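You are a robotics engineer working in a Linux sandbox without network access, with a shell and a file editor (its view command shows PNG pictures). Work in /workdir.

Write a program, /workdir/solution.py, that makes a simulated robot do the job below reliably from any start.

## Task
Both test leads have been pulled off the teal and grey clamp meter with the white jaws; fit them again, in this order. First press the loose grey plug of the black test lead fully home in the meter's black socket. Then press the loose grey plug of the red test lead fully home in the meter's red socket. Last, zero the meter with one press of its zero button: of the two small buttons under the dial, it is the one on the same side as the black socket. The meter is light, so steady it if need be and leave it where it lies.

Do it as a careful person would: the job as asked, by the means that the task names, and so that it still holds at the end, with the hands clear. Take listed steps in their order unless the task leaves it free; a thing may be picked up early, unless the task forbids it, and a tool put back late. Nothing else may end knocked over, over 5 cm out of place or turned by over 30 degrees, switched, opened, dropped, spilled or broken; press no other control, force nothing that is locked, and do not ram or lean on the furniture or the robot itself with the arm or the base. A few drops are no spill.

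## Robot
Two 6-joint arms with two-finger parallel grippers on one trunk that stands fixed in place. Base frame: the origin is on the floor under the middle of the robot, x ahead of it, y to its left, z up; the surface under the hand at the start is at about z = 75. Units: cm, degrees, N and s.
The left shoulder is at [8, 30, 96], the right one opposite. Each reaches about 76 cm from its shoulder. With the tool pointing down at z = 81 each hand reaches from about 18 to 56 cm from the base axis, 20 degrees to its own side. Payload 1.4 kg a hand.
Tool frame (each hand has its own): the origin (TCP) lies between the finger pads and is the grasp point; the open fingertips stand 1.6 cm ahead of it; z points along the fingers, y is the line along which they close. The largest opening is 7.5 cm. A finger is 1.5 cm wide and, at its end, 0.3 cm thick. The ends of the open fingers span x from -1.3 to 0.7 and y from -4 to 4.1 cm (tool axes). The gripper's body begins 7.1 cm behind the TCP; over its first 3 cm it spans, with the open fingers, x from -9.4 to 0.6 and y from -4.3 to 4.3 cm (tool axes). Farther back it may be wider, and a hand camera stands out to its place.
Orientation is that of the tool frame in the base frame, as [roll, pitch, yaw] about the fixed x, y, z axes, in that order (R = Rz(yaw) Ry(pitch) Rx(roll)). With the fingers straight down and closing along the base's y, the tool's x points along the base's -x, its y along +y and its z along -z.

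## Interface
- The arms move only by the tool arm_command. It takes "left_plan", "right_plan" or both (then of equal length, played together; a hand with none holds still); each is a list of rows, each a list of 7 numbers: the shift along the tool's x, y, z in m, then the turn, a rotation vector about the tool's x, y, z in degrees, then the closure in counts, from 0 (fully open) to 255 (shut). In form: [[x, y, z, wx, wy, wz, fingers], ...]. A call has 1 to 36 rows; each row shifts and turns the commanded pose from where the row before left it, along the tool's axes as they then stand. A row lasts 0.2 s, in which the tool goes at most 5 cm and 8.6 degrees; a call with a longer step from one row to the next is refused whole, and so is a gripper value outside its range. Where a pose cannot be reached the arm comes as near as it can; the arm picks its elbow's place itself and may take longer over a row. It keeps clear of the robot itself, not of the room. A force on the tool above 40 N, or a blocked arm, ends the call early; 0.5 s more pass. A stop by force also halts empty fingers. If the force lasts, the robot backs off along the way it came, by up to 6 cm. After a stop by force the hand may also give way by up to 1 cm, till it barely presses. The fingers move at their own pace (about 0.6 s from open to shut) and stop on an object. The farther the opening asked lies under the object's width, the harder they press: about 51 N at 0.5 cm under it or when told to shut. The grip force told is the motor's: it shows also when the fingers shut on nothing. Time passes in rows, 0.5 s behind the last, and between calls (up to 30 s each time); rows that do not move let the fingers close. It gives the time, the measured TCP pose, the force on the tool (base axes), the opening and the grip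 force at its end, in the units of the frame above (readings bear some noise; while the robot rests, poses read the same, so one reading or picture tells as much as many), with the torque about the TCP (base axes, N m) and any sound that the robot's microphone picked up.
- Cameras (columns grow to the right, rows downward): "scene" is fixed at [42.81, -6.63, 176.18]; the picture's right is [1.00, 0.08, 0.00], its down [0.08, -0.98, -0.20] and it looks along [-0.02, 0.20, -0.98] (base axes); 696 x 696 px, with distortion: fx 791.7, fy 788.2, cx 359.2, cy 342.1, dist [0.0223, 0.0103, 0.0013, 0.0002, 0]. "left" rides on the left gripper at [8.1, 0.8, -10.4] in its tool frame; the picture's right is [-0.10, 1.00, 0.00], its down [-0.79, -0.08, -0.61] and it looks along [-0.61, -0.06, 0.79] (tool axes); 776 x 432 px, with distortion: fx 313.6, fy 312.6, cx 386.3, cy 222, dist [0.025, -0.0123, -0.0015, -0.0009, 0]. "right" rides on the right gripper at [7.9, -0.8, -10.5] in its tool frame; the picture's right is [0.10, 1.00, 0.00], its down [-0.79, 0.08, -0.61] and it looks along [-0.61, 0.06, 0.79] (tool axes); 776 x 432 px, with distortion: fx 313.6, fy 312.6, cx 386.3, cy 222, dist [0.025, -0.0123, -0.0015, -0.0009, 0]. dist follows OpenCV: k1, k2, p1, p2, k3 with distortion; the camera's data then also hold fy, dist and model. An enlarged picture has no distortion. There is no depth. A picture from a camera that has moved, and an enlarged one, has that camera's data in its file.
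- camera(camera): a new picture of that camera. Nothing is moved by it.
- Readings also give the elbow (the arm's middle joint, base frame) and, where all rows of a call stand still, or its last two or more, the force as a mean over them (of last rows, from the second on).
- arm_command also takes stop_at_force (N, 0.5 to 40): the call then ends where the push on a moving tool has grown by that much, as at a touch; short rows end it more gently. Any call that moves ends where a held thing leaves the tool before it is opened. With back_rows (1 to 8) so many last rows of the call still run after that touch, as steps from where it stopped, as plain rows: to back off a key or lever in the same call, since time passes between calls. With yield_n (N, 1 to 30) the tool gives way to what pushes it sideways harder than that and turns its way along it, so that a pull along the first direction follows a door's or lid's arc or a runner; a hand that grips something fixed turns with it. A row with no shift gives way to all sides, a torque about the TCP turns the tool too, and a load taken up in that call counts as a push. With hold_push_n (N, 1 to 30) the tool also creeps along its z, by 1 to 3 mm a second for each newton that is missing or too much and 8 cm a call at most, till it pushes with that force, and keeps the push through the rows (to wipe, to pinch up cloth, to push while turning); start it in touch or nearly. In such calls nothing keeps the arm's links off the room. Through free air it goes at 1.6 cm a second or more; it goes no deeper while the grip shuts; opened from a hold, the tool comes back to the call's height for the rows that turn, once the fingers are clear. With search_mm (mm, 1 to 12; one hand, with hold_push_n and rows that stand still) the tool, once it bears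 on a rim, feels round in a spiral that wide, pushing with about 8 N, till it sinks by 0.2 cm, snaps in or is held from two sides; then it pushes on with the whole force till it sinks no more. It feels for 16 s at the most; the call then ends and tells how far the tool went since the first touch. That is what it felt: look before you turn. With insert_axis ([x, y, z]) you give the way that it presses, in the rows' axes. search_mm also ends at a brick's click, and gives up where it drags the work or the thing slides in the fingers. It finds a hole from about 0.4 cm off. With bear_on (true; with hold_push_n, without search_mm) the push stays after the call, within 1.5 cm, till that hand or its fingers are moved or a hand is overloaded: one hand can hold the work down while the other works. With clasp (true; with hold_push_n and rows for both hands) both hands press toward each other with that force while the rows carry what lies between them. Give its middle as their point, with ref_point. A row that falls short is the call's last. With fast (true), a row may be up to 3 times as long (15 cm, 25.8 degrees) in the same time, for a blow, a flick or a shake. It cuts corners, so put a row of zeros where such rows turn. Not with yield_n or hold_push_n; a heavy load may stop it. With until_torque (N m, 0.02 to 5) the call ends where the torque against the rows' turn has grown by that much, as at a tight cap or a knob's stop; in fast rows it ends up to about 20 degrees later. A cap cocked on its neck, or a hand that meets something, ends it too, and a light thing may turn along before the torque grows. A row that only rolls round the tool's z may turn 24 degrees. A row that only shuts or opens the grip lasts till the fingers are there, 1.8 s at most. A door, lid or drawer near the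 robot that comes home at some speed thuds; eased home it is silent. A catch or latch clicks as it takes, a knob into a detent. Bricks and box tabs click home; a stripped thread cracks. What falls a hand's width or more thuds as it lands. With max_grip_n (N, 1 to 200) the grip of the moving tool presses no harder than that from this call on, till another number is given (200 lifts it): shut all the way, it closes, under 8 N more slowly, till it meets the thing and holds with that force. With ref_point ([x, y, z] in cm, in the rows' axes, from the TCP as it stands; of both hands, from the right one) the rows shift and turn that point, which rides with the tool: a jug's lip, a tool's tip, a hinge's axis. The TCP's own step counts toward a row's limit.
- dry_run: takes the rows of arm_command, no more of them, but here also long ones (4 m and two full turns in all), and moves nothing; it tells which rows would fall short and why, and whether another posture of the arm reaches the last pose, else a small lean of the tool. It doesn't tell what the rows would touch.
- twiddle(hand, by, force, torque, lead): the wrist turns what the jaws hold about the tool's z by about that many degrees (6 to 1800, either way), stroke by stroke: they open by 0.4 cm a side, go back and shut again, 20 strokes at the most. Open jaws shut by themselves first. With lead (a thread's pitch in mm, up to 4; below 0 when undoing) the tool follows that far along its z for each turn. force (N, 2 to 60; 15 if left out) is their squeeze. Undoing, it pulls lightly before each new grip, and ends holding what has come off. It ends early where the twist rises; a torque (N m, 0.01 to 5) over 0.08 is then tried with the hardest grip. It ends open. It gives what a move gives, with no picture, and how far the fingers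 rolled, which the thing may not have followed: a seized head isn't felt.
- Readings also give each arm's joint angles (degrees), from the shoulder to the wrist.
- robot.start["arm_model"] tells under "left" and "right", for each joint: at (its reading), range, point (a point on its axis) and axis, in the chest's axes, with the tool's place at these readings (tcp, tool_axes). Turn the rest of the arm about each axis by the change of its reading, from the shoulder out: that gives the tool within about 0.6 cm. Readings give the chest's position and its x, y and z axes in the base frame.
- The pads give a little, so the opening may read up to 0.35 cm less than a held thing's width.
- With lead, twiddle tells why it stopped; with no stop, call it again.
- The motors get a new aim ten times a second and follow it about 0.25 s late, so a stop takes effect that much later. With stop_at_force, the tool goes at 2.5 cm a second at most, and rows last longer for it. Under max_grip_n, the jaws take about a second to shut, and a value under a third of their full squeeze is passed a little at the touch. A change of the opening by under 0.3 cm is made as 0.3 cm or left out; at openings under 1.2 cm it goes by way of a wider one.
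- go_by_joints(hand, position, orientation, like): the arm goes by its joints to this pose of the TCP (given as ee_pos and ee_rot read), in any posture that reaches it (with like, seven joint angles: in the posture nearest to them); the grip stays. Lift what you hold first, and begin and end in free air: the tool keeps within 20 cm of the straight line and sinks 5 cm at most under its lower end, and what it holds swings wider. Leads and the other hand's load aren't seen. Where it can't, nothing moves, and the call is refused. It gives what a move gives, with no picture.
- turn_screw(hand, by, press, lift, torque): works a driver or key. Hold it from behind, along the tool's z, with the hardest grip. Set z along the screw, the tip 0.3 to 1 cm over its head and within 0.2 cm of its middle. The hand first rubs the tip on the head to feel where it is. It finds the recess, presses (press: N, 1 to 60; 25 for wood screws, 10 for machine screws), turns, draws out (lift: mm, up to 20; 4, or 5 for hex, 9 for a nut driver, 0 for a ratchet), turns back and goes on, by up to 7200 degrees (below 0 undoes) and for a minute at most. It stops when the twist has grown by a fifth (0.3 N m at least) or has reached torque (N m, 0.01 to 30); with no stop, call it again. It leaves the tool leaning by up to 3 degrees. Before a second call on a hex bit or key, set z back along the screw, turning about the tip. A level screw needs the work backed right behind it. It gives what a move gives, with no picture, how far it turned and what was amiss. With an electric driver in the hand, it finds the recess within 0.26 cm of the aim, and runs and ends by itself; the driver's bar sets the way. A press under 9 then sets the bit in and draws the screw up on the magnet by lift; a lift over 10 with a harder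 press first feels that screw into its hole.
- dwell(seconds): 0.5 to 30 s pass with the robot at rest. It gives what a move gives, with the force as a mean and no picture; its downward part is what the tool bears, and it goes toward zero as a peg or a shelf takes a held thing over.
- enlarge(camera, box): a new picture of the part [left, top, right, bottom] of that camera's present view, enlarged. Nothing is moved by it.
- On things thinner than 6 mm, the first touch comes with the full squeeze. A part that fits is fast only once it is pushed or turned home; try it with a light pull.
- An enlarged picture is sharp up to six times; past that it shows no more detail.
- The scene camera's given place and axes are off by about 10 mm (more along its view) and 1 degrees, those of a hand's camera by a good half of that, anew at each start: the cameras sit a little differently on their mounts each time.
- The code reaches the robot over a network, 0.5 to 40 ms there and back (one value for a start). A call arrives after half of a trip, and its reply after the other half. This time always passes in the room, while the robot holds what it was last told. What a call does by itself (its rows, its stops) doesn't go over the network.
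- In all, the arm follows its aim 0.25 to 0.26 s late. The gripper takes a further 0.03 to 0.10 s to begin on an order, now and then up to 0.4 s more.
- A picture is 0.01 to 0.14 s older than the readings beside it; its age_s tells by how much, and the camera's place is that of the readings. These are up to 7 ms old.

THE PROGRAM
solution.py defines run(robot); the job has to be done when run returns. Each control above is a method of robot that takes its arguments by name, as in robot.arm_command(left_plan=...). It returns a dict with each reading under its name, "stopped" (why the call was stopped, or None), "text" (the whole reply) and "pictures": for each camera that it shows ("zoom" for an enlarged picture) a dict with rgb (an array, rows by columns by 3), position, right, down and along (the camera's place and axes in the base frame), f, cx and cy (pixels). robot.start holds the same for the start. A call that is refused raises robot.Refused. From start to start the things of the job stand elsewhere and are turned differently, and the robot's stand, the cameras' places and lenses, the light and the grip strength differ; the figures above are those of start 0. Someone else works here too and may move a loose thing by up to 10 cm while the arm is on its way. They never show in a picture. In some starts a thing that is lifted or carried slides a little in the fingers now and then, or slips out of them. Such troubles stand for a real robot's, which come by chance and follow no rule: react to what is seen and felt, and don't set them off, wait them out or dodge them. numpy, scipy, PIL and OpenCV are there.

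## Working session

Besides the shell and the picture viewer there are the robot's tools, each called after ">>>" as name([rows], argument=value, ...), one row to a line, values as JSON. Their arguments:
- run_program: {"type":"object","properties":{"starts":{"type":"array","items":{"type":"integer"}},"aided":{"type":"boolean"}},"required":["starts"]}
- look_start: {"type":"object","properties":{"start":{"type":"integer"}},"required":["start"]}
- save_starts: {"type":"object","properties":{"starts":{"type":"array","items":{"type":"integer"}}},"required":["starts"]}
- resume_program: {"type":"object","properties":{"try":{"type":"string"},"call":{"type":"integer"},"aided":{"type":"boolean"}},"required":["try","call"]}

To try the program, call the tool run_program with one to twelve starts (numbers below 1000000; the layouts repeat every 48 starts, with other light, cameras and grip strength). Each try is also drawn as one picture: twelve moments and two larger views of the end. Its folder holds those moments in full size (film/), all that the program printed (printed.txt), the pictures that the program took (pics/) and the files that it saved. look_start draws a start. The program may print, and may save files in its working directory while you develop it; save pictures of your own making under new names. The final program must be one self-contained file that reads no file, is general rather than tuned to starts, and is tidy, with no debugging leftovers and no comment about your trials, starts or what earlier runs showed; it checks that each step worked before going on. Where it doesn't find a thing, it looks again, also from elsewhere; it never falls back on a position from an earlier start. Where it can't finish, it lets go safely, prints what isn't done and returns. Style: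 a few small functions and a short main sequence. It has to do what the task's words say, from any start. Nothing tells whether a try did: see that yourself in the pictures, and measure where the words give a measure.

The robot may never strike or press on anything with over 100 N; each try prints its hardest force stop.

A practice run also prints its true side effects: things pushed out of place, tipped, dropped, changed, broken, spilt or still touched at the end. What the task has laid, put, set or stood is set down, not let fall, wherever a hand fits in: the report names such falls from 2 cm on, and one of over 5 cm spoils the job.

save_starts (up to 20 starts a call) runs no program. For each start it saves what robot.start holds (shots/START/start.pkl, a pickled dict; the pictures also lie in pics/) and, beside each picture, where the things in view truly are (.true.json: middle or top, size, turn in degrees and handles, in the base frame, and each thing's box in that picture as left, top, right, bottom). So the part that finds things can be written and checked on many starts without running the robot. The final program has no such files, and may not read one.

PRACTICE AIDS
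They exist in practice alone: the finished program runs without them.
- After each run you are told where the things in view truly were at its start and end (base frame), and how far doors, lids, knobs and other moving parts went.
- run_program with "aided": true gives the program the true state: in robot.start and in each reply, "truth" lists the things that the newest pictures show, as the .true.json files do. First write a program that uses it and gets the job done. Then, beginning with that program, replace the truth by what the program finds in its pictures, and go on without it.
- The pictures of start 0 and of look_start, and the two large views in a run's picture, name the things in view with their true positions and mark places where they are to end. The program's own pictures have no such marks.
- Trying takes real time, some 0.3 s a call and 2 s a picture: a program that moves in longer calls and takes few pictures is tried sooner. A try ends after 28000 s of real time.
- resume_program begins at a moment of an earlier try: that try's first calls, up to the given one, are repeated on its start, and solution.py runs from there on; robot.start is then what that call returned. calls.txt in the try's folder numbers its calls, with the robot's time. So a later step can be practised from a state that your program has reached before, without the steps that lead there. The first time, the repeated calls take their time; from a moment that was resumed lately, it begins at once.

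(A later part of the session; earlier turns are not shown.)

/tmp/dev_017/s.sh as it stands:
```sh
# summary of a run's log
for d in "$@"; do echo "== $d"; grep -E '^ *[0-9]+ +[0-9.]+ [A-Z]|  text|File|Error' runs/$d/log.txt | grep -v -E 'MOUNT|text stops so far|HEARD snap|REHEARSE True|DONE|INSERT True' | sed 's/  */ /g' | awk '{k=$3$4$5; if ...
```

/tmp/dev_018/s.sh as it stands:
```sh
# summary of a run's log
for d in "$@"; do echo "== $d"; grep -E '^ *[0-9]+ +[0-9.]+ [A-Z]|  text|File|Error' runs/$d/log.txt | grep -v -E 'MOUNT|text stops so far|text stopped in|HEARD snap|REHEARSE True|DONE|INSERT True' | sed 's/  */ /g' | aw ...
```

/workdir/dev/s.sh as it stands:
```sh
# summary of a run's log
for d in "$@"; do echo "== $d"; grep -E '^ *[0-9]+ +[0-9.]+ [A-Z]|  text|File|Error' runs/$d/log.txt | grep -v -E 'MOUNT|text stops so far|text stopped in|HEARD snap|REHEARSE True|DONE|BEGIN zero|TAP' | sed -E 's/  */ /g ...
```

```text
truly, at the end (base frame, cm): black meter plug middle [49.5, 0.9, 79.7], turned -173.0 degrees; clamp meter middle [45.4, 10.1, 76.5], turned 38.0 degrees; red meter plug middle [53.4, 1.4, 79.0], turned -31.0 degrees; meter zero button middle [48.5, 4.3, 78.1], slid to -0.0 (shut 0.0, open 0.1); probe needle seven middle [36.8, -44.1, 78.9], slid to 0.0 (shut 0.0, open 1.2); probe needle six middle [38.3, -44.5, 79.0], slid to 0.0 (shut 0.0, open 1.2); needle post seven middle [38.1, -40.4, 78.7], turned to 0.0 degrees (shut 0.0, open 25.0); probe needle five middle [39.2, -44.4, 78.9], slid to 0.0 (shut 0.0, open 1.2); needle post six middle [39.5, -40.5, 78.7], turned to 0.0 degrees (shut 0.0, open 25.0); needle post five middle [40.9, -40.5, 78.7], turned to 0.0 degrees (shut 0.0, open 25.0); probe needle three middle [42.0, -45.6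, 79.0], slid to 0.0 (shut 0.0, open 0.4); probe needle four middle [42.2, -40.4, 78.9], slid to 0.0 (shut 0.0, open 1.2); needle post four middle [42.4, -40.7, 78.7], turned to 0.0 degrees (shut 0.0, open 25.0); test lead clip middle [43.6, -46.4, 79.7], turned 176.0 degrees; probe needle two middle [43.8, -45.6, 79.0], slid to 0.0 (shut 0.0, open 0.4); red test lead middle [35.2, -57.5, 75.9]
truly, parts that move: meter zero button slides from 0 (shut) to 1 (open) mm: -0 at the start, -0 to 0.7 on the way, -0 at the end; needle point three turns from 0 (shut) to -6 (open) degrees: 0.2 at the start, 0.2 to 0.2 on the way, 0.2 at the end; needle point two turns from 0 (shut) to -6 (open) degrees: 0.2 at the start, 0.2 to 0.2 on the way, 0.2 at the end; probe needle four slides from 0 (shut) to 12 (open) mm: 0 at the start, 0 to 0 on the way, 0 at the end; needle post six turns from 0 (shut) to 25 (open) degrees: 0 at the start, 0 to 0 on the way, 0 at the end; needle post seven turns from 0 (shut) to 25 (open) degrees: 0 at the start, 0 to 0 on the way, 0 at the end; needle post five turns from 0 (shut) to 25 (open) degrees: 0 at the start, 0 to 0 on the way, 0 at the end; probe needle seven slides from 0 (shut) to 12 (open) mm: 0 at the start, 0 to 0 on the way, 0 at the end

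start 40: the program ran to its end; ended at 317 s after 230 calls; force stops 0; side effects: none; picture: runs/030_start40/film.png
truly, at the start (base frame, cm): black meter plug middle [33.1, 12.3, 76.4], turned -27.0 degrees; clamp meter middle [62.5, 0.0, 76.6], turned -65.0 degrees; red meter plug middle [42.6, -8.5, 75.6], turned 126.0 degrees; meter zero button middle [56.2, -1.7, 78.4], slid to -0.0 (shut 0.0, open 0.1); needle post six middle [39.5, -35.5, 78.7], turned to 0.0 degrees (shut 0.0, open 25.0); probe needle four middle [42.2, -35.4, 78.9], slid to 0.0 (shut 0.0, open 1.2); needle post seven middle [38.1, -35.4, 78.7], turned to 0.0 degrees (shut 0.0, open 25.0); needle post five middle [40.9, -35.5, 78.7], turned to 0.0 degrees (shut 0.0, open 25.0); needle point three middle [44.6, -33.0, 78.8], turned to 0.2 degrees (shut 0.0, open -6.0); needle post four middle [42.4, -35.7, 78.7], turned to 0.0 degrees (shut 0.0, open 25.0); circuit board middle [43.6, -26.6, 78.6], turned 177.0 degrees; probe station middle [42.8, -30.5, 76.4], turned 176.0 degrees; needle point two middle [45.9, -33.2, 78.8], turned to 0.2 degrees (shut 0.0, open -6.0); needle post three middle [43.9, -35.8, 78.7], turned to 0.0 degrees (shut 0.0, open 25.0); board holder middle [43.6, -26.6, 77.9], turned 177.0 degrees; needle point one middle [46.9, -33.2, 78.8], turned to 0.2 degrees (shut 0.0, open -6.0)
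truly, at the end (base frame, cm): black meter plug middle [54.4, -1.0, 80.0], turned 59.0 degrees; clamp meter middle [63.7, 0.6, 76.6], turned -67.0 degrees; red meter plug middle [56.7, -3.5, 79.3], turned 57.0 degrees; meter zero button middle [57.4, -0.9, 78.4], slid to -0.0 (shut 0.0, open 0.1); probe needle seven middle [36.8, -39.1, 78.9], slid to 0.0 (shut 0.0, open 1.2); probe needle six middle [38.3, -39.5, 79.0], slid to 0.0 (shut 0.0, open 1.2); probe needle five middle [39.2, -39.4, 78.9], slid to 0.0 (shut 0.0, open 1.2); needle post seven middle [38.1, -35.4, 78.7], turned to 0.0 degrees (shut 0.0, open 25.0); red test lead middle [35.2, -52.5, 75.9]; needle post six middle [39.5, -35.5, 78.7], turned to 0.0 degrees (shut 0.0, open 25.0); probe needle three middle [42.0, -40.6, 79.0], slid to 0.0 (shut 0.0, open 0.4); test lead clip middle [43.6, -41.4, 79.7], turned 176.0 degrees; needle post five middle [40.9, -35.5, 78.7], turned to 0.0 degrees (shut 0.0, open 25.0); probe needle two middle [43.8, -40.6, 79.0], slid to 0.0 (shut 0.0, open 0.4); probe needle four middle [42.2, -35.4, 78.9], slid to 0.0 (shut 0.0, open 1.2); crocodile clip lever middle [41.7, -44.0, 75.7], turned to -0.0 degrees (shut 0.0, open 20.0)
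truly, parts that move: meter zero button slides from 0 (shut) to 1 (open) mm: -0 at the start, -0 to 1 on the way, -0 at the end; needle post six turns from 0 (shut) to 25 (open) degrees: 0 at the start, 0 to 0 on the way, 0 at the end; probe needle four slides from 0 (shut) to 12 (open) mm: 0 at the start, 0 to 0 on the way, 0 at the end; needle post seven turns from 0 (shut) to 25 (open) degrees: 0 at the start, 0 to 0 on the way, 0 at the end; needle post five turns from 0 (shut) to 25 (open) degrees: 0 at the start, 0 to 0 on the way, 0 at the end; needle point three turns from 0 (shut) to -6 (open) degrees: 0.2 at the start, 0.2 to 0.2 on the way, 0.2 at the end; needle post four turns from 0 (shut) to 25 (open) degrees: 0 at the start, 0 to 0 on the way, 0 at the end; needle point two turns from 0 (shut) to -6 (open) degrees: 0.2 at the start, 0.2 to 0.2 on the way, 0.2 at the end

start 41: the program ran to its end; ended at 763 s after 535 calls; force stops 0; side effects: none; picture: runs/030_start41/film.png
truly, at the start (base frame, cm): black meter plug middle [49.8, 5.1, 76.4], turned -157.0 degrees; clamp meter middle [47.4, -4.4, 76.5], turned 88.0 degrees; red meter plug middle [35.2, -13.0, 75.7], turned 152.0 degrees; meter zero button middle [53.8, -5.7, 78.1], slid to -0.0 (shut 0.0, open 0.1); circuit board middle [43.6, -31.6, 78.6], turned 177.0 degrees; board holder middle [43.6, -31.6, 77.9], turned 177.0 degrees; probe station middle [42.8, -35.5, 76.4], turned 176.0 degrees; needle point three middle [44.6, -38.0, 78.8], turned to 0.2 degrees (shut 0.0, open -6.0); needle point two middle [45.9, -38.2, 78.8], turned to 0.2 degrees (shut 0.0, open -6.0); probe needle four middle [42.2, -40.4, 78.9], slid to 0.0 (shut 0.0, open 1.2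); red hook-up wire middle [46.8, -23.6, 78.3]; needle post six middle [39.5, -40.5, 78.7], turned to 0.0 degrees (shut 0.0, open 25.0); needle post seven middle [38.1, -40.4, 78.7], turned to 0.0 degrees (shut 0.0, open 25.0); needle post five middle [40.9, -40.5, 78.7], turned to 0.0 degrees (shut 0.0, open 25.0); blue hook-up wire middle [46.3, -23.4, 78.1]; needle point one middle [46.9, -38.2, 78.8], turned to 0.2 degrees (shut 0.0, open -6.0)
truly, at the end (base frame, cm): black meter plug middle [58.8, -5.6, 79.7], turned -24.0 degrees; clamp meter middle [47.6, -3.8, 76.5], turned 85.0 degrees; red meter plug middle [55.8, -3.0, 79.0], turned -163.0 degrees; meter zero button middle [53.9, -5.4, 78.1], slid to -0.0 (shut 0.0, open 0.1); probe needle seven middle [36.8, -44.1, 78.9], slid to 0.0 (shut 0.0, open 1.2); probe needle six middle [38.3, -44.5, 79.0], slid to 0.0 (shut 0.0, open 1.2); needle post seven middle [38.1, -40.4, 78.7], turned to 0.0 degrees (shut 0.0, open 25.0); probe needle five middle [39.2, -44.4, 78.9], slid to 0.0 (shut 0.0, open 1.2); needle post six middle [39.5, -40.5, 78.7], turned to 0.0 degrees (shut 0.0, open 25.0); needle post five middle [40.9, -40.5, 78.7], turned to 0.0 degrees (shut 0.0, open 25.0); probe needle three middle [42.0, -45.6, 79.0], slid to 0.0 (shut 0.0, open 0.4); probe needle four middle [42.2, -40.4, 78.9], slid to 0.0 (shut 0.0, open 1.2); needle post four middle [42.4, -40.7, 78.7], turned to 0.0 degrees (shut 0.0, open 25.0); test lead clip middle [43.6, -46.4, 79.7], turned 176.0 degrees; probe needle two middle [43.8, -45.6, 79.0], slid to 0.0 (shut 0.0, open 0.4); needle post three middle [43.9, -40.8, 78.7], turned to 0.0 degrees (shut 0.0, open 25.0)
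truly, parts that move: meter zero button slides from 0 (shut) to 1 (open) mm: -0 at the start, -0 to 0.7 on the way, -0 at the end; needle point three turns from 0 (shut) to -6 (open) degrees: 0.2 at the start, 0.2 to 0.2 on the way, 0.2 at the end; needle point two turns from 0 (shut) to -6 (open) degrees: 0.2 at the start, 0.2 to 0.2 on the way, 0.2 at the end; probe needle four slides from 0 (shut) to 12 (open) mm: 0 at the start, 0 to 0 on the way, 0 at the end; needle post six turns from 0 (shut) to 25 (open) degrees: 0 at the start, 0 to 0 on the way, 0 at the end; needle post seven turns from 0 (shut) to 25 (open) degrees: 0 at the start, 0 to 0 on the way, 0 at the end; needle post five turns from 0 (shut) to 25 (open) degrees: 0 at the start, 0 to 0 on the way, 0 at the end; needle point one turns from 0 (shut) to -6 (open) degrees: 0.2 at the start, 0.2 to 0.2 on the way, 0.2 at the end

start 42: the program ran to its end; ended at 829 s after 464 calls; force stops 0; side effects: meter red plug on the floor; picture: runs/030_start42/film.png
truly, at the start (base frame, cm): black meter plug middle [35.1, 8.2, 76.4], turned 116.0 degrees; clamp meter middle [53.6, 5.0, 76.5], turned 1.0 degrees; red meter plug middle [31.8, -8.8, 75.5], turned 123.0 degrees; meter zero button middle [52.7, -1.4, 78.1], slid to -0.0 (shut 0.0, open 0.1); needle post six middle [39.5, -35.5, 78.7], turned to 0.0 degrees (shut 0.0, open 25.0); probe needle four middle [42.2, -35.4, 78.9], slid to 0.0 (shut 0.0, open 1.2); needle post seven middle [38.1, -35.4, 78.7], turned to 0.0 degrees (shut 0.0, open 25.0); needle post five middle [40.9, -35.5, 78.7], turned to 0.0 degrees (shut 0.0, open 25.0); needle point three middle [44.6, -33.0, 78.8], turned to 0.2 degrees (shut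 0.0, open -6.0); needle post four middle [42.4, -35.7, 78.7], turned to 0.0 degrees (shut 0.0, open 25.0); circuit board middle [43.6, -26.6, 78.6], turned 177.0 degrees; needle point two middle [45.9, -33.2, 78.8], turned to 0.2 degrees (shut 0.0, open -6.0); probe station middle [42.8, -30.5, 76.4], turned 176.0 degrees; needle post three middle [43.9, -35.8, 78.7], turned to 0.0 degrees (shut 0.0, open 25.0); board holder middle [43.6, -26.6, 77.9], turned 177.0 degrees; needle point one middle [46.9, -33.2, 78.8], turned to 0.2 degrees (shut 0.0, open -6.0)
truly, at the end (base frame, cm): black meter plug middle [51.4, -4.8, 79.7], turned 151.0 degrees; clamp meter middle [53.6, 5.1, 76.5], turned 1.0 degrees; meter zero button middle [52.6, -1.4, 78.1], slid to -0.0 (shut 0.0, open 0.1); probe needle seven middle [36.8, -39.1, 78.9], slid to 0.0 (shut 0.0, open 1.2); probe needle six middle [38.3, -39.5, 79.0], slid to 0.0 (shut 0.0, open 1.2); probe needle five middle [39.2, -39.4, 78.9], slid to 0.0 (shut 0.0, open 1.2); red test lead middle [35.2, -52.5, 75.9]; needle post seven middle [38.1, -35.4, 78.7], turned to 0.0 degrees (shut 0.0, open 25.0); needle post six middle [39.5, -35.5, 78.7], turned to 0.0 degrees (shut 0.0, open 25.0); probe needle three middle [42.0, -40.6, 79.0], slid to 0.0 (shut 0.0, open 0.4); test lead clip middle [43.6, -41.4, 79.7], turned 176.0 degrees; needle post five middle [40.9, -35.5, 78.7], turned to 0.0 degrees (shut 0.0, open 25.0); probe needle two middle [43.8, -40.6, 79.0], slid to 0.0 (shut 0.0, open 0.4); probe needle four middle [42.2, -35.4, 78.9], slid to 0.0 (shut 0.0, open 1.2); crocodile clip lever middle [41.7, -44.0, 75.7], turned to -0.0 degrees (shut 0.0, open 20.0); needle post four middle [42.4, -35.7, 78.7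], turned to 0.0 degrees (shut 0.0, open 25.0)
truly, parts that move: meter zero button slides from 0 (shut) to 1 (open) mm: -0 at the start, -0 to -0 on the way, -0 at the end; needle post six turns from 0 (shut) to 25 (open) degrees: 0 at the start, 0 to 0 on the way, 0 at the end; probe needle four slides from 0 (shut) to 12 (open) mm: 0 at the start, 0 to 0 on the way, 0 at the end; needle post seven turns from 0 (shut) to 25 (open) degrees: 0 at the start, 0 to 0 on the way, 0 at the end; needle post five turns from 0 (shut) to 25 (open) degrees: 0 at the start, 0 to 0 on the way, 0 at the end; needle point three turns from 0 (shut) to -6 (open) degrees: 0.2 at the start, 0.2 to 0.2 on the way, 0.2 at the end; needle post four turns from 0 (shut) to 25 (open) degrees: 0 at the start, 0 to 0 on the way, 0 at the end; needle point two turns from 0 (shut) to -6 (open) degrees: 0.2 at the start, 0.2 to 0.2 on the way, 0.2 at the end

start 43: the program ran to its end; ended at 214 s after 185 calls; force stops 0; side effects: none; picture: runs/030_start43/film.png
truly, at the start (base frame, cm): black meter plug middle [37.9, 14.3, 76.4], turned 115.0 degrees; clamp meter middle [58.3, -10.4, 76.5], turned -78.0 degrees; red meter plug middle [37.9, -13.0, 75.5], turned 11.0 degrees; meter zero button middle [51.8, -10.6, 78.1], slid to -0.0 (shut 0.0, open 0.1); blue hook-up wire middle [46.3, -28.4, 78.1]; red hook-up wire middle [46.8, -28.6, 78.3]; circuit board middle [43.6, -36.6, 78.6], turned 177.0 degrees; black hook-up wire middle [47.0, -28.6, 78.0]; red test probe middle [38.1, -28.0, 75.6], turned -87.0 degrees; black test probe middle [41.0, -26.7, 75.6], turned -85.0 degrees; board holder middle [43.6, -36.6, 77.9], turned 177.0 degrees; orange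 hook-up wire middle [47.5, -28.8, 77.7]; teal hook-up wire middle [47.8, -28.9, 77.4]; probe station middle [42.8, -40.5, 76.4], turned 176.0 degrees; needle point three middle [44.6, -43.0, 78.8], turned to 0.2 degrees (shut 0.0, open -6.0); ribbon cable middle [52.2, -27.6, 77.0], turned to 0.1 degrees (shut 0.0, open 80.0)
truly, at the end (base frame, cm): black meter plug middle [47.1, -10.3, 79.7], turned 112.0 degrees; clamp meter middle [58.0, -10.3, 76.5], turned -79.0 degrees; red meter plug middle [48.9, -15.2, 79.0], turned -50.0 degrees; meter zero button middle [51.5, -10.5, 78.1], slid to -0.0 (shut 0.0, open 0.1); probe needle seven middle [36.8, -49.1, 78.9], slid to 0.0 (shut 0.0, open 1.2); needle post seven middle [38.1, -45.4, 78.7], turned to 0.0 degrees (shut 0.0, open 25.0); probe needle six middle [38.3, -49.5, 79.0], slid to 0.0 (shut 0.0, open 1.2); probe needle five middle [39.2, -49.4, 78.9], slid to 0.0 (shut 0.0, open 1.2); needle post six middle [39.5, -45.5, 78.7], turned to 0.0 degrees (shut 0.0, open 25.0); needle post five middle [40.9, -45.5, 78.7], turned to 0.0 degrees (shut 0.0, open 25.0); probe needle four middle [42.2, -45.4, 78.9], slid to 0.0 (shut 0.0, open 1.2); probe needle three middle [42.0, -50.6, 79.0], slid to 0.0 (shut 0.0, open 0.4); needle post four middle [42.4, -45.7, 78.7], turned to 0.0 degrees (shut 0.0, open 25.0); test lead clip middle [43.6, -51.4, 79.7], turned 176.0 degrees; needle post three middle [43.9, -45.8, 78.7], turned to 0.0 degrees (shut 0.0, open 25.0); probe needle two middle [43.8, -50.6, 79.0], slid to 0.0 (shut 0.0, open 0.4)
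truly, parts that move: meter zero button slides from 0 (shut) to 1 (open) mm: -0 at the start, -0 to 0.9 on the way, -0 at the end; needle point three turns from 0 (shut) to -6 (open) degrees: 0.2 at the start, 0.2 to 0.2 on the way, 0.2 at the end; ribbon cable turns from 0 (shut) to 80 (open) degrees: 0.1 at the start, -0.1 to 0.1 on the way, -0.1 at the end; probe needle seven slides from 0 (shut) to 12 (open) mm: 0 at the start, 0 to 0 on the way, 0 at the end; needle post seven turns from 0 (shut) to 25 (open) degrees: 0 at the start, 0 to 0 on the way, 0 at the end; probe needle six slides from 0 (shut) to 12 (open) mm: 0 at the start, 0 to 0 on the way, 0 at the end; probe needle five slides from 0 (shut) to 12 (open) mm: 0 at the start, 0 to 0 on the way, 0 at the end; needle post six turns from 0 (shut) to 25 (open) degrees: 0 at the start, 0 to 0 on the way, 0 at the end

start 44: the program ran to its end; ended at 402 s after 303 calls; force stops 0; side effects: none; picture: runs/030_start44/film.png
truly, at the start (base frame, cm): black meter plug middle [41.5, 6.8, 76.4], turned -70.0 degrees; clamp meter middle [56.9, 2.4, 76.7], turned -2.0 degrees; red meter plug middle [45.7, -8.1, 75.7], turned -114.0 degrees; meter zero button middle [55.6, -3.9, 78.5], slid to -0.0 (shut 0.0, open 0.1); red test probe middle [43.1, -28.0, 75.6], turned -87.0 degrees; black test probe middle [46.0, -26.7, 75.6], turned -85.0 degrees; circuit board middle [48.6, -36.6, 78.6], turned 177.0 degrees; board holder middle [48.6, -36.6, 77.9], turned 177.0 degrees; blue hook-up wire middle [51.3, -28.4, 78.1]; red hook-up wire middle [51.8, -28.6, 78.3]; black hook-up wire middle [52.0, -28.6, 78.0]; orange hook-up wire middle [52.5, -28.8, 77.7]; teal hook-up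 wire middle [52.8, -28.9, 77.4]; probe station middle [47.8, -40.5, 76.4], turned 176.0 degrees; needle post seven middle [43.1, -45.4, 78.7], turned to 0.0 degrees (shut 0.0, open 25.0); needle post six middle [44.5, -45.5, 78.7], turned to 0.0 degrees (shut 0.0, open 25.0)
truly, at the end (base frame, cm): black meter plug middle [53.2, -6.3, 80.0], turned 40.0 degrees; clamp meter middle [54.9, 2.2, 76.7], turned -8.0 degrees; red meter plug middle [54.4, -9.5, 79.5], turned -76.0 degrees; meter zero button middle [53.0, -4.0, 78.4], slid to -0.0 (shut 0.0, open 0.1); probe needle seven middle [41.8, -49.1, 78.9], slid to 0.0 (shut 0.0, open 1.2); needle post seven middle [43.1, -45.4, 78.7], turned to 0.0 degrees (shut 0.0, open 25.0); probe needle six middle [43.3, -49.5, 79.0], slid to 0.0 (shut 0.0, open 1.2); needle post six middle [44.5, -45.5, 78.7], turned to 0.0 degrees (shut 0.0, open 25.0); probe needle five middle [44.2, -49.4, 78.9], slid to 0.0 (shut 0.0, open 1.2); needle post five middle [45.9, -45.5, 78.7], turned to 0.0 degrees (shut 0.0, open 25.0); probe needle four middle [47.2, -45.4, 78.9], slid to 0.0 (shut 0.0, open 1.2); needle post four middle [47.4, -45.7, 78.7], turned to 0.0 degrees (shut 0.0, open 25.0); probe needle three middle [47.0, -50.6, 79.0], slid to 0.0 (shut 0.0, open 0.4); test lead clip middle [48.6, -51.4, 79.7], turned 176.0 degrees; needle post three middle [48.9, -45.8, 78.7], turned to 0.0 degrees (shut 0.0, open 25.0); probe needle two middle [48.8, -50.6, 79.0], slid to 0.0 (shut 0.0, open 0.4)
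truly, parts that move: meter zero button slides from 0 (shut) to 1 (open) mm: -0 at the start, -0 to 1 on the way, -0 at the end; needle post seven turns from 0 (shut) to 25 (open) degrees: 0 at the start, 0 to 0 on the way, 0 at the end; needle post six turns from 0 (shut) to 25 (open) degrees: 0 at the start, 0 to 0 on the way, 0 at the end; ribbon cable turns from 0 (shut) to 80 (open) degrees: -0.1 at the start, -0.1 to -0.1 on the way, -0.1 at the end; probe needle seven slides from 0 (shut) to 12 (open) mm: 0 at the start, 0 to 0 on the way, 0 at the end; probe needle six slides from 0 (shut) to 12 (open) mm: 0 at the start, 0 to 0 on the way, 0 at the end; probe needle five slides from 0 (shut) to 12 (open) mm: 0 at the start, 0 to 0 on the way, 0 at the end; needle post five turns from 0 (shut) to 25 (open) degrees: 0 at the start, 0 to 0 on the way, 0 at the end

start 45: the program ran to its end; ended at 801 s after 466 calls; force stops 0; side effects: meter red plug is still touched; picture: runs/030_start45/film.png
truly, at the start (base frame, cm): black meter plug middle [35.3, -8.4, 76.4], turned -15.0 degrees; clamp meter middle [55.5, 2.3, 76.6], turned 3.0 degrees; red meter plug middle [48.4, -19.2, 75.7], turned -58.0 degrees; meter zero button middle [54.7, -4.2, 78.4], slid to -0.0 (shut 0.0, open 0.1); red test probe middle [43.1, -28.0, 75.6], turned -87.0 degrees; black test probe middle [46.0, -26.7, 75.6], turned -85.0 degrees; circuit board middle [48.6, -36.6, 78.6], turned 177.0 degrees; board holder middle [48.6, -36.6, 77.9], turned 177.0 degrees; blue hook-up wire middle [51.3, -28.4, 78.1]; red hook-up wire middle [51.8, -28.6, 78.3]; black hook-up wire middle [52.0, -28.6, 78.0]; orange hook-up wire middle [52.5, -28.8, 77.7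]; teal hook-up wire middle [52.8, -28.9, 77.4]; probe station middle [47.8, -40.5, 76.4], turned 176.0 degrees; black meter lead middle [39.7, -23.9, 71.9]; needle post seven middle [43.1, -45.4, 78.7], turned to 0.0 degrees (shut 0.0, open 25.0)
truly, at the end (base frame, cm): black meter plug middle [56.2, -8.3, 80.0], turned -53.0 degrees; clamp meter middle [55.7, 2.3, 76.6], turned 2.0 degrees; red meter plug middle [42.1, 6.2, 78.8], turned 180.0 degrees; meter zero button middle [54.8, -4.2, 78.4], slid to -0.0 (shut 0.0, open 0.1); clamp jaw trigger middle [52.3, 5.2, 76.6], turned to -0.0 degrees (shut 0.0, open 18.0); meter dial middle [55.8, -1.1, 78.6], turned to 35.0 degrees (shut 0.0, open 105.0); meter hold button middle [57.0, -4.1, 78.4], slid to -0.0 (shut 0.0, open 0.1); probe needle seven middle [41.8, -49.1, 78.9], slid to 0.0 (shut 0.0, open 1.2); needle post seven middle [43.1, -45.4, 78.7], turned to 0.0 degrees (shut 0.0, open 25.0); probe needle six middle [43.3, -49.5, 79.0], slid to 0.0 (shut 0.0, open 1.2); cartridge fuse middle [64.5, 5.0, 75.3], turned -11.0 degrees; cartridge fuse middle [64.5, 10.0, 75.3], turned -11.0 degrees; needle post six middle [44.5, -45.5, 78.7], turned to 0.0 degrees (shut 0.0, open 25.0); probe needle five middle [44.2, -49.4, 78.9], slid to 0.0 (shut 0.0, open 1.2); black meter lead middle [40.5, -19.0, 72.2]; needle post five middle [45.9, -45.5, 78.7], turned to 0.0 degrees (shut 0.0, open 25.0)
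truly, parts that move: meter zero button slides from 0 (shut) to 1 (open) mm: -0 at the start, -0 to -0 on the way, -0 at the end; needle post seven turns from 0 (shut) to 25 (open) degrees: 0 at the start, 0 to 0 on the way, 0 at the end; ribbon cable turns from 0 (shut) to 80 (open) degrees: -0.1 at the start, -0.1 to -0.1 on the way, -0.1 at the end; probe needle seven slides from 0 (shut) to 12 (open) mm: 0 at the start, 0 to 0 on the way, 0 at the end; probe needle six slides from 0 (shut) to 12 (open) mm: 0 at the start, 0 to 0 on the way, 0 at the end; needle post six turns from 0 (shut) to 25 (open) degrees: 0 at the start, 0 to 0 on the way, 0 at the end; probe needle five slides from 0 (shut) to 12 (open) mm: 0 at the start, 0 to 0 on the way, 0 at the end; needle post five turns from 0 (shut) to 25 (open) degrees: 0 at the start, 0 to 0 on the way, 0 at the end

start 46: the program ran to its end; ended at 202 s after 170 calls; force stops 0; side effects: none; picture: runs/030_start46/film.png
truly, at the start (base frame, cm): black meter plug middle [43.7, -0.3, 76.3], turned 125.0 degrees; clamp meter middle [55.0, 16.2, 76.5], turned 8.0 degrees; red meter plug middle [35.3, -5.7, 75.7], turned -33.0 degrees; meter zero button middle [54.9, 9.6, 78.1], slid to -0.0 (shut 0.0, open 0.1); circuit board middle [48.6, -31.6, 78.6], turned 177.0 degrees; board holder middle [48.6, -31.6, 77.9], turned 177.0 degrees; needle post seven middle [43.1, -40.4, 78.7], turned to 0.0 degrees (shut 0.0, open 25.0); needle post six middle [44.5, -40.5, 78.7], turned to 0.0 degrees (shut 0.0, open 25.0); probe station middle [47.8, -35.5, 76.4], turned 176.0 degrees; red test probe middle [43.1, -23.0, 75.6], turned -87.0 degrees; needle post five middle [45.9, -40.5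, 78.7], turned to 0.0 degrees (shut 0.0, open 25.0); probe needle four middle [47.2, -40.4, 78.9], slid to 0.0 (shut 0.0, open 1.2); needle point three middle [49.6, -38.0, 78.8], turned to 0.2 degrees (shut 0.0, open -6.0); needle post four middle [47.4, -40.7, 78.7], turned to 0.0 degrees (shut 0.0, open 25.0); black test probe middle [46.0, -21.7, 75.6], turned -85.0 degrees; needle point two middle [50.9, -38.2, 78.8], turned to 0.2 degrees (shut 0.0, open -6.0)
truly, at the end (base frame, cm): black meter plug middle [53.8, 6.2, 79.7], turned 157.0 degrees; clamp meter middle [54.9, 16.2, 76.5], turned 8.0 degrees; red meter plug middle [58.0, 4.8, 79.0], turned -43.0 degrees; meter zero button middle [54.6, 9.7, 78.1], slid to -0.0 (shut 0.0, open 0.1); probe needle seven middle [41.8, -44.1, 78.9], slid to 0.0 (shut 0.0, open 1.2); probe needle six middle [43.3, -44.5, 79.0], slid to 0.0 (shut 0.0, open 1.2); needle post seven middle [43.1, -40.4, 78.7], turned to 0.0 degrees (shut 0.0, open 25.0); probe needle five middle [44.2, -44.4, 78.9], slid to 0.0 (shut 0.0, open 1.2); needle post six middle [44.5, -40.5, 78.7], turned to 0.0 degrees (shut 0.0, open 25.0); needle post five middle [45.9, -40.5, 78.7], turned to 0.0 degrees (shut 0.0, open 25.0); probe needle three middle [47.0, -45.6, 79.0], slid to 0.0 (shut 0.0, open 0.4); red test lead middle [40.2, -57.5, 75.9]; probe needle four middle [47.2, -40.4, 78.9], slid to 0.0 (shut 0.0, open 1.2); needle post four middle [47.4, -40.7, 78.7], turned to 0.0 degrees (shut 0.0, open 25.0); test lead clip middle [48.6, -46.4, 79.7], turned 176.0 degrees; needle post three middle [48.9, -40.8, 78.7], turned to 0.0 degrees (shut 0.0, open 25.0)
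truly, parts that move: meter zero button slides from 0 (shut) to 1 (open) mm: -0 at the start, -0 to 0.7 on the way, -0 at the end; needle post seven turns from 0 (shut) to 25 (open) degrees: 0 at the start, 0 to 0 on the way, 0 at the end; needle post six turns from 0 (shut) to 25 (open) degrees: 0 at the start, 0 to 0 on the way, 0 at the end; needle post five turns from 0 (shut) to 25 (open) degrees: 0 at the start, 0 to 0 on the way, 0 at the end; probe needle four slides from 0 (shut) to 12 (open) mm: 0 at the start, 0 to 0 on the way, 0 at the end; needle point three turns from 0 (shut) to -6 (open) degrees: 0.2 at the start, 0.2 to 0.2 on the way, 0.2 at the end; needle post four turns from 0 (shut) to 25 (open) degrees: 0 at the start, 0 to 0 on the way, 0 at the end; needle point two turns from 0 (shut) to -6 (open) degrees: 0.2 at the start, 0.2 to 0.2 on the way, 0.2 at the end

start 47: the program ran to its end; ended at 317 s after 299 calls; force stops 0; side effects: none; picture: runs/030_start47/film.png
truly, at the start (base frame, cm): black meter plug middle [38.7, -4.9, 76.4], turned -138.0 degrees; clamp meter middle [68.4, -6.9, 76.8], turned -87.0 degrees; red meter plug middle [31.6, -1.3, 75.6], turned -152.0 degrees; meter zero button middle [61.8, -6.0, 78.3], slid to -0.0 (shut 0.0, open 0.1); circuit board middle [43.6, -31.6, 78.6], turned 177.0 degrees; board holder middle [43.6, -31.6, 77.9], turned 177.0 degrees; probe station middle [42.8, -35.5, 76.4], turned 176.0 degrees; needle point three middle [44.6, -38.0, 78.8], turned to 0.2 degrees (shut 0.0, open -6.0); needle point two middle [45.9, -38.2, 78.8], turned to 0.2 degrees (shut 0.0, open -6.0); probe needle four middle [42.2, -40.4, 78.9], slid to 0.0 (shut 0.0, open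 1.2); needle post seven middle [38.1, -40.4, 78.7], turned to 0.0 degrees (shut 0.0, open 25.0); needle post six middle [39.5, -40.5, 78.7], turned to 0.0 degrees (shut 0.0, open 25.0); red hook-up wire middle [46.8, -23.6, 78.3]; needle post five middle [40.9, -40.5, 78.7], turned to 0.0 degrees (shut 0.0, open 25.0); blue hook-up wire middle [46.3, -23.4, 78.1]; needle point one middle [46.9, -38.2, 78.8], turned to 0.2 degrees (shut 0.0, open -6.0)
truly, at the end (base frame, cm): black meter plug middle [57.0, -5.8, 79.8], turned 152.0 degrees; clamp meter middle [68.3, -6.6, 76.8], turned -87.0 degrees; red meter plug middle [57.8, -9.8, 79.5], turned -84.0 degrees; meter zero button middle [61.8, -5.7, 78.3], slid to -0.0 (shut 0.0, open 0.1); probe needle seven middle [36.8, -44.1, 78.9], slid to 0.0 (shut 0.0, open 1.2); probe needle six middle [38.3, -44.5, 79.0], slid to 0.0 (shut 0.0, open 1.2); needle post seven middle [38.1, -40.4, 78.7], turned to 0.0 degrees (shut 0.0, open 25.0); probe needle five middle [39.2, -44.4, 78.9], slid to 0.0 (shut 0.0, open 1.2); needle post six middle [39.5, -40.5, 78.7], turned to 0.0 degrees (shut 0.0, open 25.0); needle post five middle [40.9, -40.5, 78.7], turned to 0.0 degrees (shut 0.0, open 25.0); probe needle three middle [42.0, -45.6, 79.0], slid to 0.0 (shut 0.0, open 0.4); probe needle four middle [42.2, -40.4, 78.9], slid to 0.0 (shut 0.0, open 1.2); test lead clip middle [43.6, -46.4, 79.7], turned 176.0 degrees; needle post four middle [42.4, -40.7, 78.7], turned to 0.0 degrees (shut 0.0, open 25.0); probe needle two middle [43.8, -45.6, 79.0], slid to 0.0 (shut 0.0, open 0.4); red test lead middle [35.2, -57.5, 75.9]
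truly, parts that move: meter zero button slides from 0 (shut) to 1 (open) mm: -0 at the start, -0 to -0 on the way, -0 at the end; needle point three turns from 0 (shut) to -6 (open) degrees: 0.2 at the start, 0.2 to 0.2 on the way, 0.2 at the end; needle point two turns from 0 (shut) to -6 (open) degrees: 0.2 at the start, 0.2 to 0.2 on the way, 0.2 at the end; probe needle four slides from 0 (shut) to 12 (open) mm: 0 at the start, 0 to 0 on the way, 0 at the end; needle post seven turns from 0 (shut) to 25 (open) degrees: 0 at the start, 0 to 0 on the way, 0 at the end; needle post six turns from 0 (shut) to 25 (open) degrees: 0 at the start, 0 to 0 on the way, 0 at the end; needle post five turns from 0 (shut) to 25 (open) degrees: 0 at the start, 0 to 0 on the way, 0 at the end; needle point one turns from 0 (shut) to -6 (open) degrees: 0.2 at the start, 0.2 to 0.2 on the way, 0.2 at the end
```

```bash
cd /workdir; W=230 sh dev/s.sh 030_start{36,37,38,39,40,43,44,46,47} | grep -v SURVEY.*h[-0-9]*.$
```

```text
== 030_start36

22 PLUG black [43.38 -4.59 75.18] h-3 ease -135 
24 GRASP left seat [41.73 -5.57 75.83] h-4 cost 11.4 flip 0 h-9 t30 r17 right 10 | 31 TAKEN 0.98 | 38 CARRY yaw 174 sl0 h-96 t47 r1 | 55 PRESS 16 | 61 INSERT True
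75 PLUG red [34.55 -8.58 75.05] h145 ease 34 
77 GRASP right seat [ 33.18 -11.09 75.62] h146 cost 17.1 flip 1 h-34 t31 r-2 right 10 | 84 TAKEN 0.98
91 PRINT AGAIN: the socket is out of reach with this grasp. | 91 BEGIN lay_down
116 PLUG red [34.37 -9.72 75.24] h-177 ease 8 
120 GRASP right lay down [ 32.24 -11.87 75.67] h-175 cost 53.4 flip 1 h5 t-4 r-0 right 0 | 126 TAKEN 0.56
129 PRINT AGAIN: the plug has to be put down and taken anew. | 129 BEGIN lay_down
152 PLUG red [ 35.88 -13.33 75.2 ] h-177 ease 16 
156 GRASP left lay down [ 33.98 -14.29 76.23] h-177 cost 55.4 flip 1 h1 t-3 r-10 right 0 | 162 TAKEN 0.58
165 PRINT AGAIN: the plug has to be put down and taken anew. | 165 BEGIN lay_down
186 PLUG red [35.9 -5.04 75.09] h176 ease 5 
188 GRASP left lay down [34.04 -5.93 75.73] h175 cost 49.0 flip 1 h-4 t9 r2 right 10 | 194 TAKEN 0.97
197 PRINT AGAIN: the plug has to be put down and taken anew. | 197 BEGIN lay_down
219 PLUG red [36.67 -9.01 75.1 ] h-170 ease 3 
221 PRINT AGAIN: the plug is not where it was.
233 PLUG red [36.67 -9.01 75.1 ] h-170 ease 3 
235 GRASP left seat [ 34.71 -10.08 75.82] h-171 cost 39.7 flip 1 h9 t42 r-8 right 10 | 243 TAKEN 0.95 | 250 CARRY yaw 6 sl0 h-87 t38 r1 | 266 PRESS 16 | 271 INSERT True
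275 SURVEY [52.81 -4.46 78.1 ] h90  | 288 HEARD click
293 SURVEY [52.8 -4.46 78.1 ] h90  | 293 END
== 030_start37

24 PLUG black [26.79 6.16 75.04] h58 ease 18 
26 GRASP right seat [27.42 5.96 75.38] h59 cost 1.3 flip 0 h59 t1 r0 right 0 | 31 TAKEN 0.99 | 38 CARRY yaw 96 sl0 h92 t4 r1 | 54 PRESS 16 | 59 INSERT True
73 PLUG red [ 35.22 -10.83 75.07] h-17 ease -12 
75 GRASP right seat [ 35.12 -10.73 75.04] h-18 cost 5.4 flip 0 h-17 t-0 r-2 right 0 | 81 TAKEN 0.97 | 88 CARRY yaw -66 sl0 h-73 t5 r-2 | 114 PRESS 16 | 119 INSERT True
123 SURVEY [43.83 -5.06 78.1 ] h-5  | 141 HEARD click
147 SURVEY [43.83 -5.06 78.1 ] h-5  | 147 END
== 030_start38

22 PLUG black [35.66 13.67 75.06] h-103 ease -68 
24 GRASP right seat [36.39 11.35 75.32] h-104 cost 2.4 flip 1 h76 t28 r-4 right 0 | 31 TAKEN 1.01 | 38 CARRY yaw 126 sl0 h137 t-8 r0 | 58 PRESS 16 | 63 INSERT True
86 PLUG red [ 27.52 -12.36 75.48] h170 ease 14  CROSSED
88 GRASP right lay down [ 27.84 -14.03 75.89] h167 cost 51.9 flip 1 h-52 t-6 r-0 right 0 | 94 TAKEN 1.01
97 PRINT AGAIN: the plug has to be put down and taken anew. | 97 BEGIN lay_down
118 PLUG red [ 39.4 -14.16 75.24] h138 ease 43 
120 GRASP right seat [ 39.87 -16.08 75.74] h137 cost 24.0 flip 0 h140 t-1 r-11 right 28 | 126 TAKEN 0.97 | 133 CARRY yaw -90 sl0 h95 t14 r1 | 156 PRESS 16 | 161 INSERT True
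165 SURVEY [48.37 -1.9 78.1 ] h-172  | 180 HEARD click
186 SURVEY [48.37 -1.9 78.1 ] h-172  | 186 END
== 030_start39

25 PLUG black [30.37 3.83 75.02] h-7 ease -132  CROSSED
27 GRASP left seat [29.79 5.01 75.2 ] h-7 cost 23.6 flip 0 h-7 t-4 r0 right 0 | 34 TAKEN 0.97 | 41 CARRY yaw 84 sl4 h-147 t-3 r1 | 54 PRESS 16 | 59 INSERT True
73 PLUG red [ 29.29 -12.31 75.07] h14 ease -140 
75 GRASP left seat [ 28.78 -11.4 75.8 ] h14 cost 40.3 flip 0 h16 t5 r-9 right 0 | 81 TAKEN 0.97 | 88 CARRY yaw 174 sl4 h-59 t22 r-1 | 104 PRESS 16 | 109 INSERT True
113 SURVEY [51.4 0.38 78.1 ] h126  | 129 HEARD click
135 SURVEY [51.4 0.38 78.1 ] h126  | 135 END
== 030_start40

22 PLUG black [30.95 11.19 75. ] h-3 ease 112 
24 GRASP left lay down [31.57 11.35 75.09] h-0 cost 45.6 flip 0 h-0 t1 r-2 right 0 | 31 TAKEN 0.97
34 PRINT AGAIN: the plug has to be put down and taken anew. | 35 BEGIN lay_down
57 PLUG black [39.17 11.86 75. ] h16 free 24 ease 110 lacks -10 
59 GRASP right seat [39.03 13.93 75.43] h12 cost 11.3 flip 0 h12 t34 r4 right 0 | 67 TAKEN 1.0 | 74 CARRY yaw 60 sl0 h83 t32 r2 | 87 PRESS 16 | 92 INSERT True
128 PLUG red [ 44.74 -10.23 76.82] h100 ease 61  CROSSED
132 GRASP right seat [ 42.22 -10.37 75.35] h93 cost 14.8 flip 0 h92 t-9 r4 right 0 | 139 TAKEN 0.97 | 146 CARRY yaw 6 sl4 h29 t11 r1 | 195 PRESS 16 | 199 INSERT True
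203 SURVEY [54.06 -4.34 78.1 ] h24  | 225 HEARD click
230 SURVEY [54.07 -4.33 78.1 ] h24  | 230 END
== 030_start43

22 PLUG black [40.29 13.66 75.01] h140 ease -10 
24 GRASP left seat [38.93 12.63 76.03] h142 cost 5.1 flip 1 h-38 t39 r-1 right 0 | 35 TAKEN 1.0 | 42 CARRY yaw 126 sl0 h-46 t35 r1 | 90 PRESS 16 | 106 PRESS 16 | 109 PRESS 21 | 114 INSERT True
128 PLUG red [ 37.16 -12.39 75.07] h-18 ease -134 
130 GRASP right seat [ 35.3 -12.89 75.17] h-18 cost 1.6 flip 0 h-18 t-5 r1 right 0 | 134 TAKEN 0.97 | 141 CARRY yaw -90 sl0 h-79 t9 r-0 | 154 PRESS 16 | 159 INSERT True
163 SURVEY [ 49.56 -12.3 78.1 ] h11  | 179 HEARD click
185 SURVEY [ 49.56 -12.3 78.1 ] h11  | 185 END
== 030_start44

22 PLUG black [41.19 7.71 75. ] h-46 free 14 ease -177 lacks 1 
24 GRASP right seat [40.63 8.01 75.4 ] h-45 cost 6.8 flip 1 h135 t25 r-0 right 0 | 31 TAKEN 0.98 | 33 BEGIN draw_lead
38 text left hand out of reach, approached as far as the arm can: row 3 (row 3: the arm can't take that pose from this posture; short by 0.8 cm and 2.0 degrees)
40 PRINT AGAIN: the meter is not where it was.
41 text left hand out of reach, approached as far as the arm can: row 1 (row 1: the arm can't take that pose from this posture; short by 0.4 cm and 0.0 degrees)
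41 PRINT While letting go, a pose is out of reach. | 42 BEGIN lay_down
66 PLUG black [38.08 2.34 75.45] h-36 free 15 ease 174 lacks 0 
68 GRASP left hand over [36.87 2.9 75.72] h-35 cost 44.1 flip 0 h-34 t6 r-10 right 0 | 74 TAKEN 0.54 | 76 BEGIN draw_lead | 91 BEGIN hand_over | 104 TAKEN 0.98 | 112 CARRY yaw -48 sl0 h39 t32 r-1 | 122 PRESS 16 | 171 INSERT False 
242 PLUG red [47.73 -6.89 75.02] h-142 ease -47 
244 GRASP right seat [47.18 -6.63 75.28] h-142 cost 12.1 flip 1 h38 t32 r1 right 0 | 250 TAKEN 0.96 | 257 CARRY yaw 174 sl4 h76 t28 r-2 | 270 PRESS 16 | 275 INSERT True
279 SURVEY [54.21 -7.76 78.1 ] h82  | 297 HEARD click
303 SURVEY [54.22 -7.76 78.1 ] h82  | 303 END
== 030_start46

22 PLUG black [44.57 -3.47 75.04] h150 ease 77 
24 GRASP left seat [44.64 -2.11 75.69] h148 cost 3.1 flip 1 h-32 t38 r1 right 0 | 32 TAKEN 0.99 | 39 CARRY yaw 84 sl4 h-2 t24 r-1 | 52 PRESS 16 | 57 INSERT True
71 PLUG red [34.04 -6.49 75.03] h-61 ease -67 
73 GRASP left seat [33.94 -5.2 75.7 ] h-64 cost 12.5 flip 0 h-64 t33 r4 right 0 | 79 TAKEN 0.95 | 86 CARRY yaw -168 sl0 h-75 t36 r0 | 109 PRESS 16 | 134 PRESS 16 | 137 PRESS 21 | 142 INSERT True
146 SURVEY [55.57 4.16 78.1 ] h98  | 164 HEARD click
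170 SURVEY [55.57 4.16 78.1 ] h98  | 170 END
== 030_start47

22 PLUG black [38.05 -5.43 75.04] h-114 ease -34 
24 GRASP right seat [39.11 -3.33 75.51] h-113 cost 5.9 flip 1 h66 t41 r-3 right 0 | 31 TAKEN 1.0 | 38 CARRY yaw -174 sl0 h9 t31 r-7 | 103 INSERT False | 107 CARRY yaw 174 sl0 h-5 t34 r-5 | 177 PRESS 16 | 182 INSERT True
196 PLUG red [32.17 -3.05 75.11] h180 ease 37  CROSSED
198 GRASP right lay down [33.14 -0.68 75.59] h179 cost 48.7 flip 1 h-1 t9 r-3 right 10 | 204 TAKEN 0.97
207 PRINT AGAIN: the plug has to be put down and taken anew. | 207 BEGIN lay_down
229 PLUG red [33.62 -5.6 75.04] h-175 ease 31  CROSSED
231 GRASP right seat [34.54 -3.1 75.45] h-176 cost 16.5 flip 1 h4 t42 r-2 right 0 | 239 TAKEN 0.97 | 246 CARRY yaw -114 sl0 h66 t36 r-3 | 271 PRESS 16 | 276 INSERT True
280 SURVEY [57.05 -8.79 78.1 ] h3  | 293 HEARD click
299 SURVEY [57.05 -8.78 78.1 ] h3  | 299 END
```

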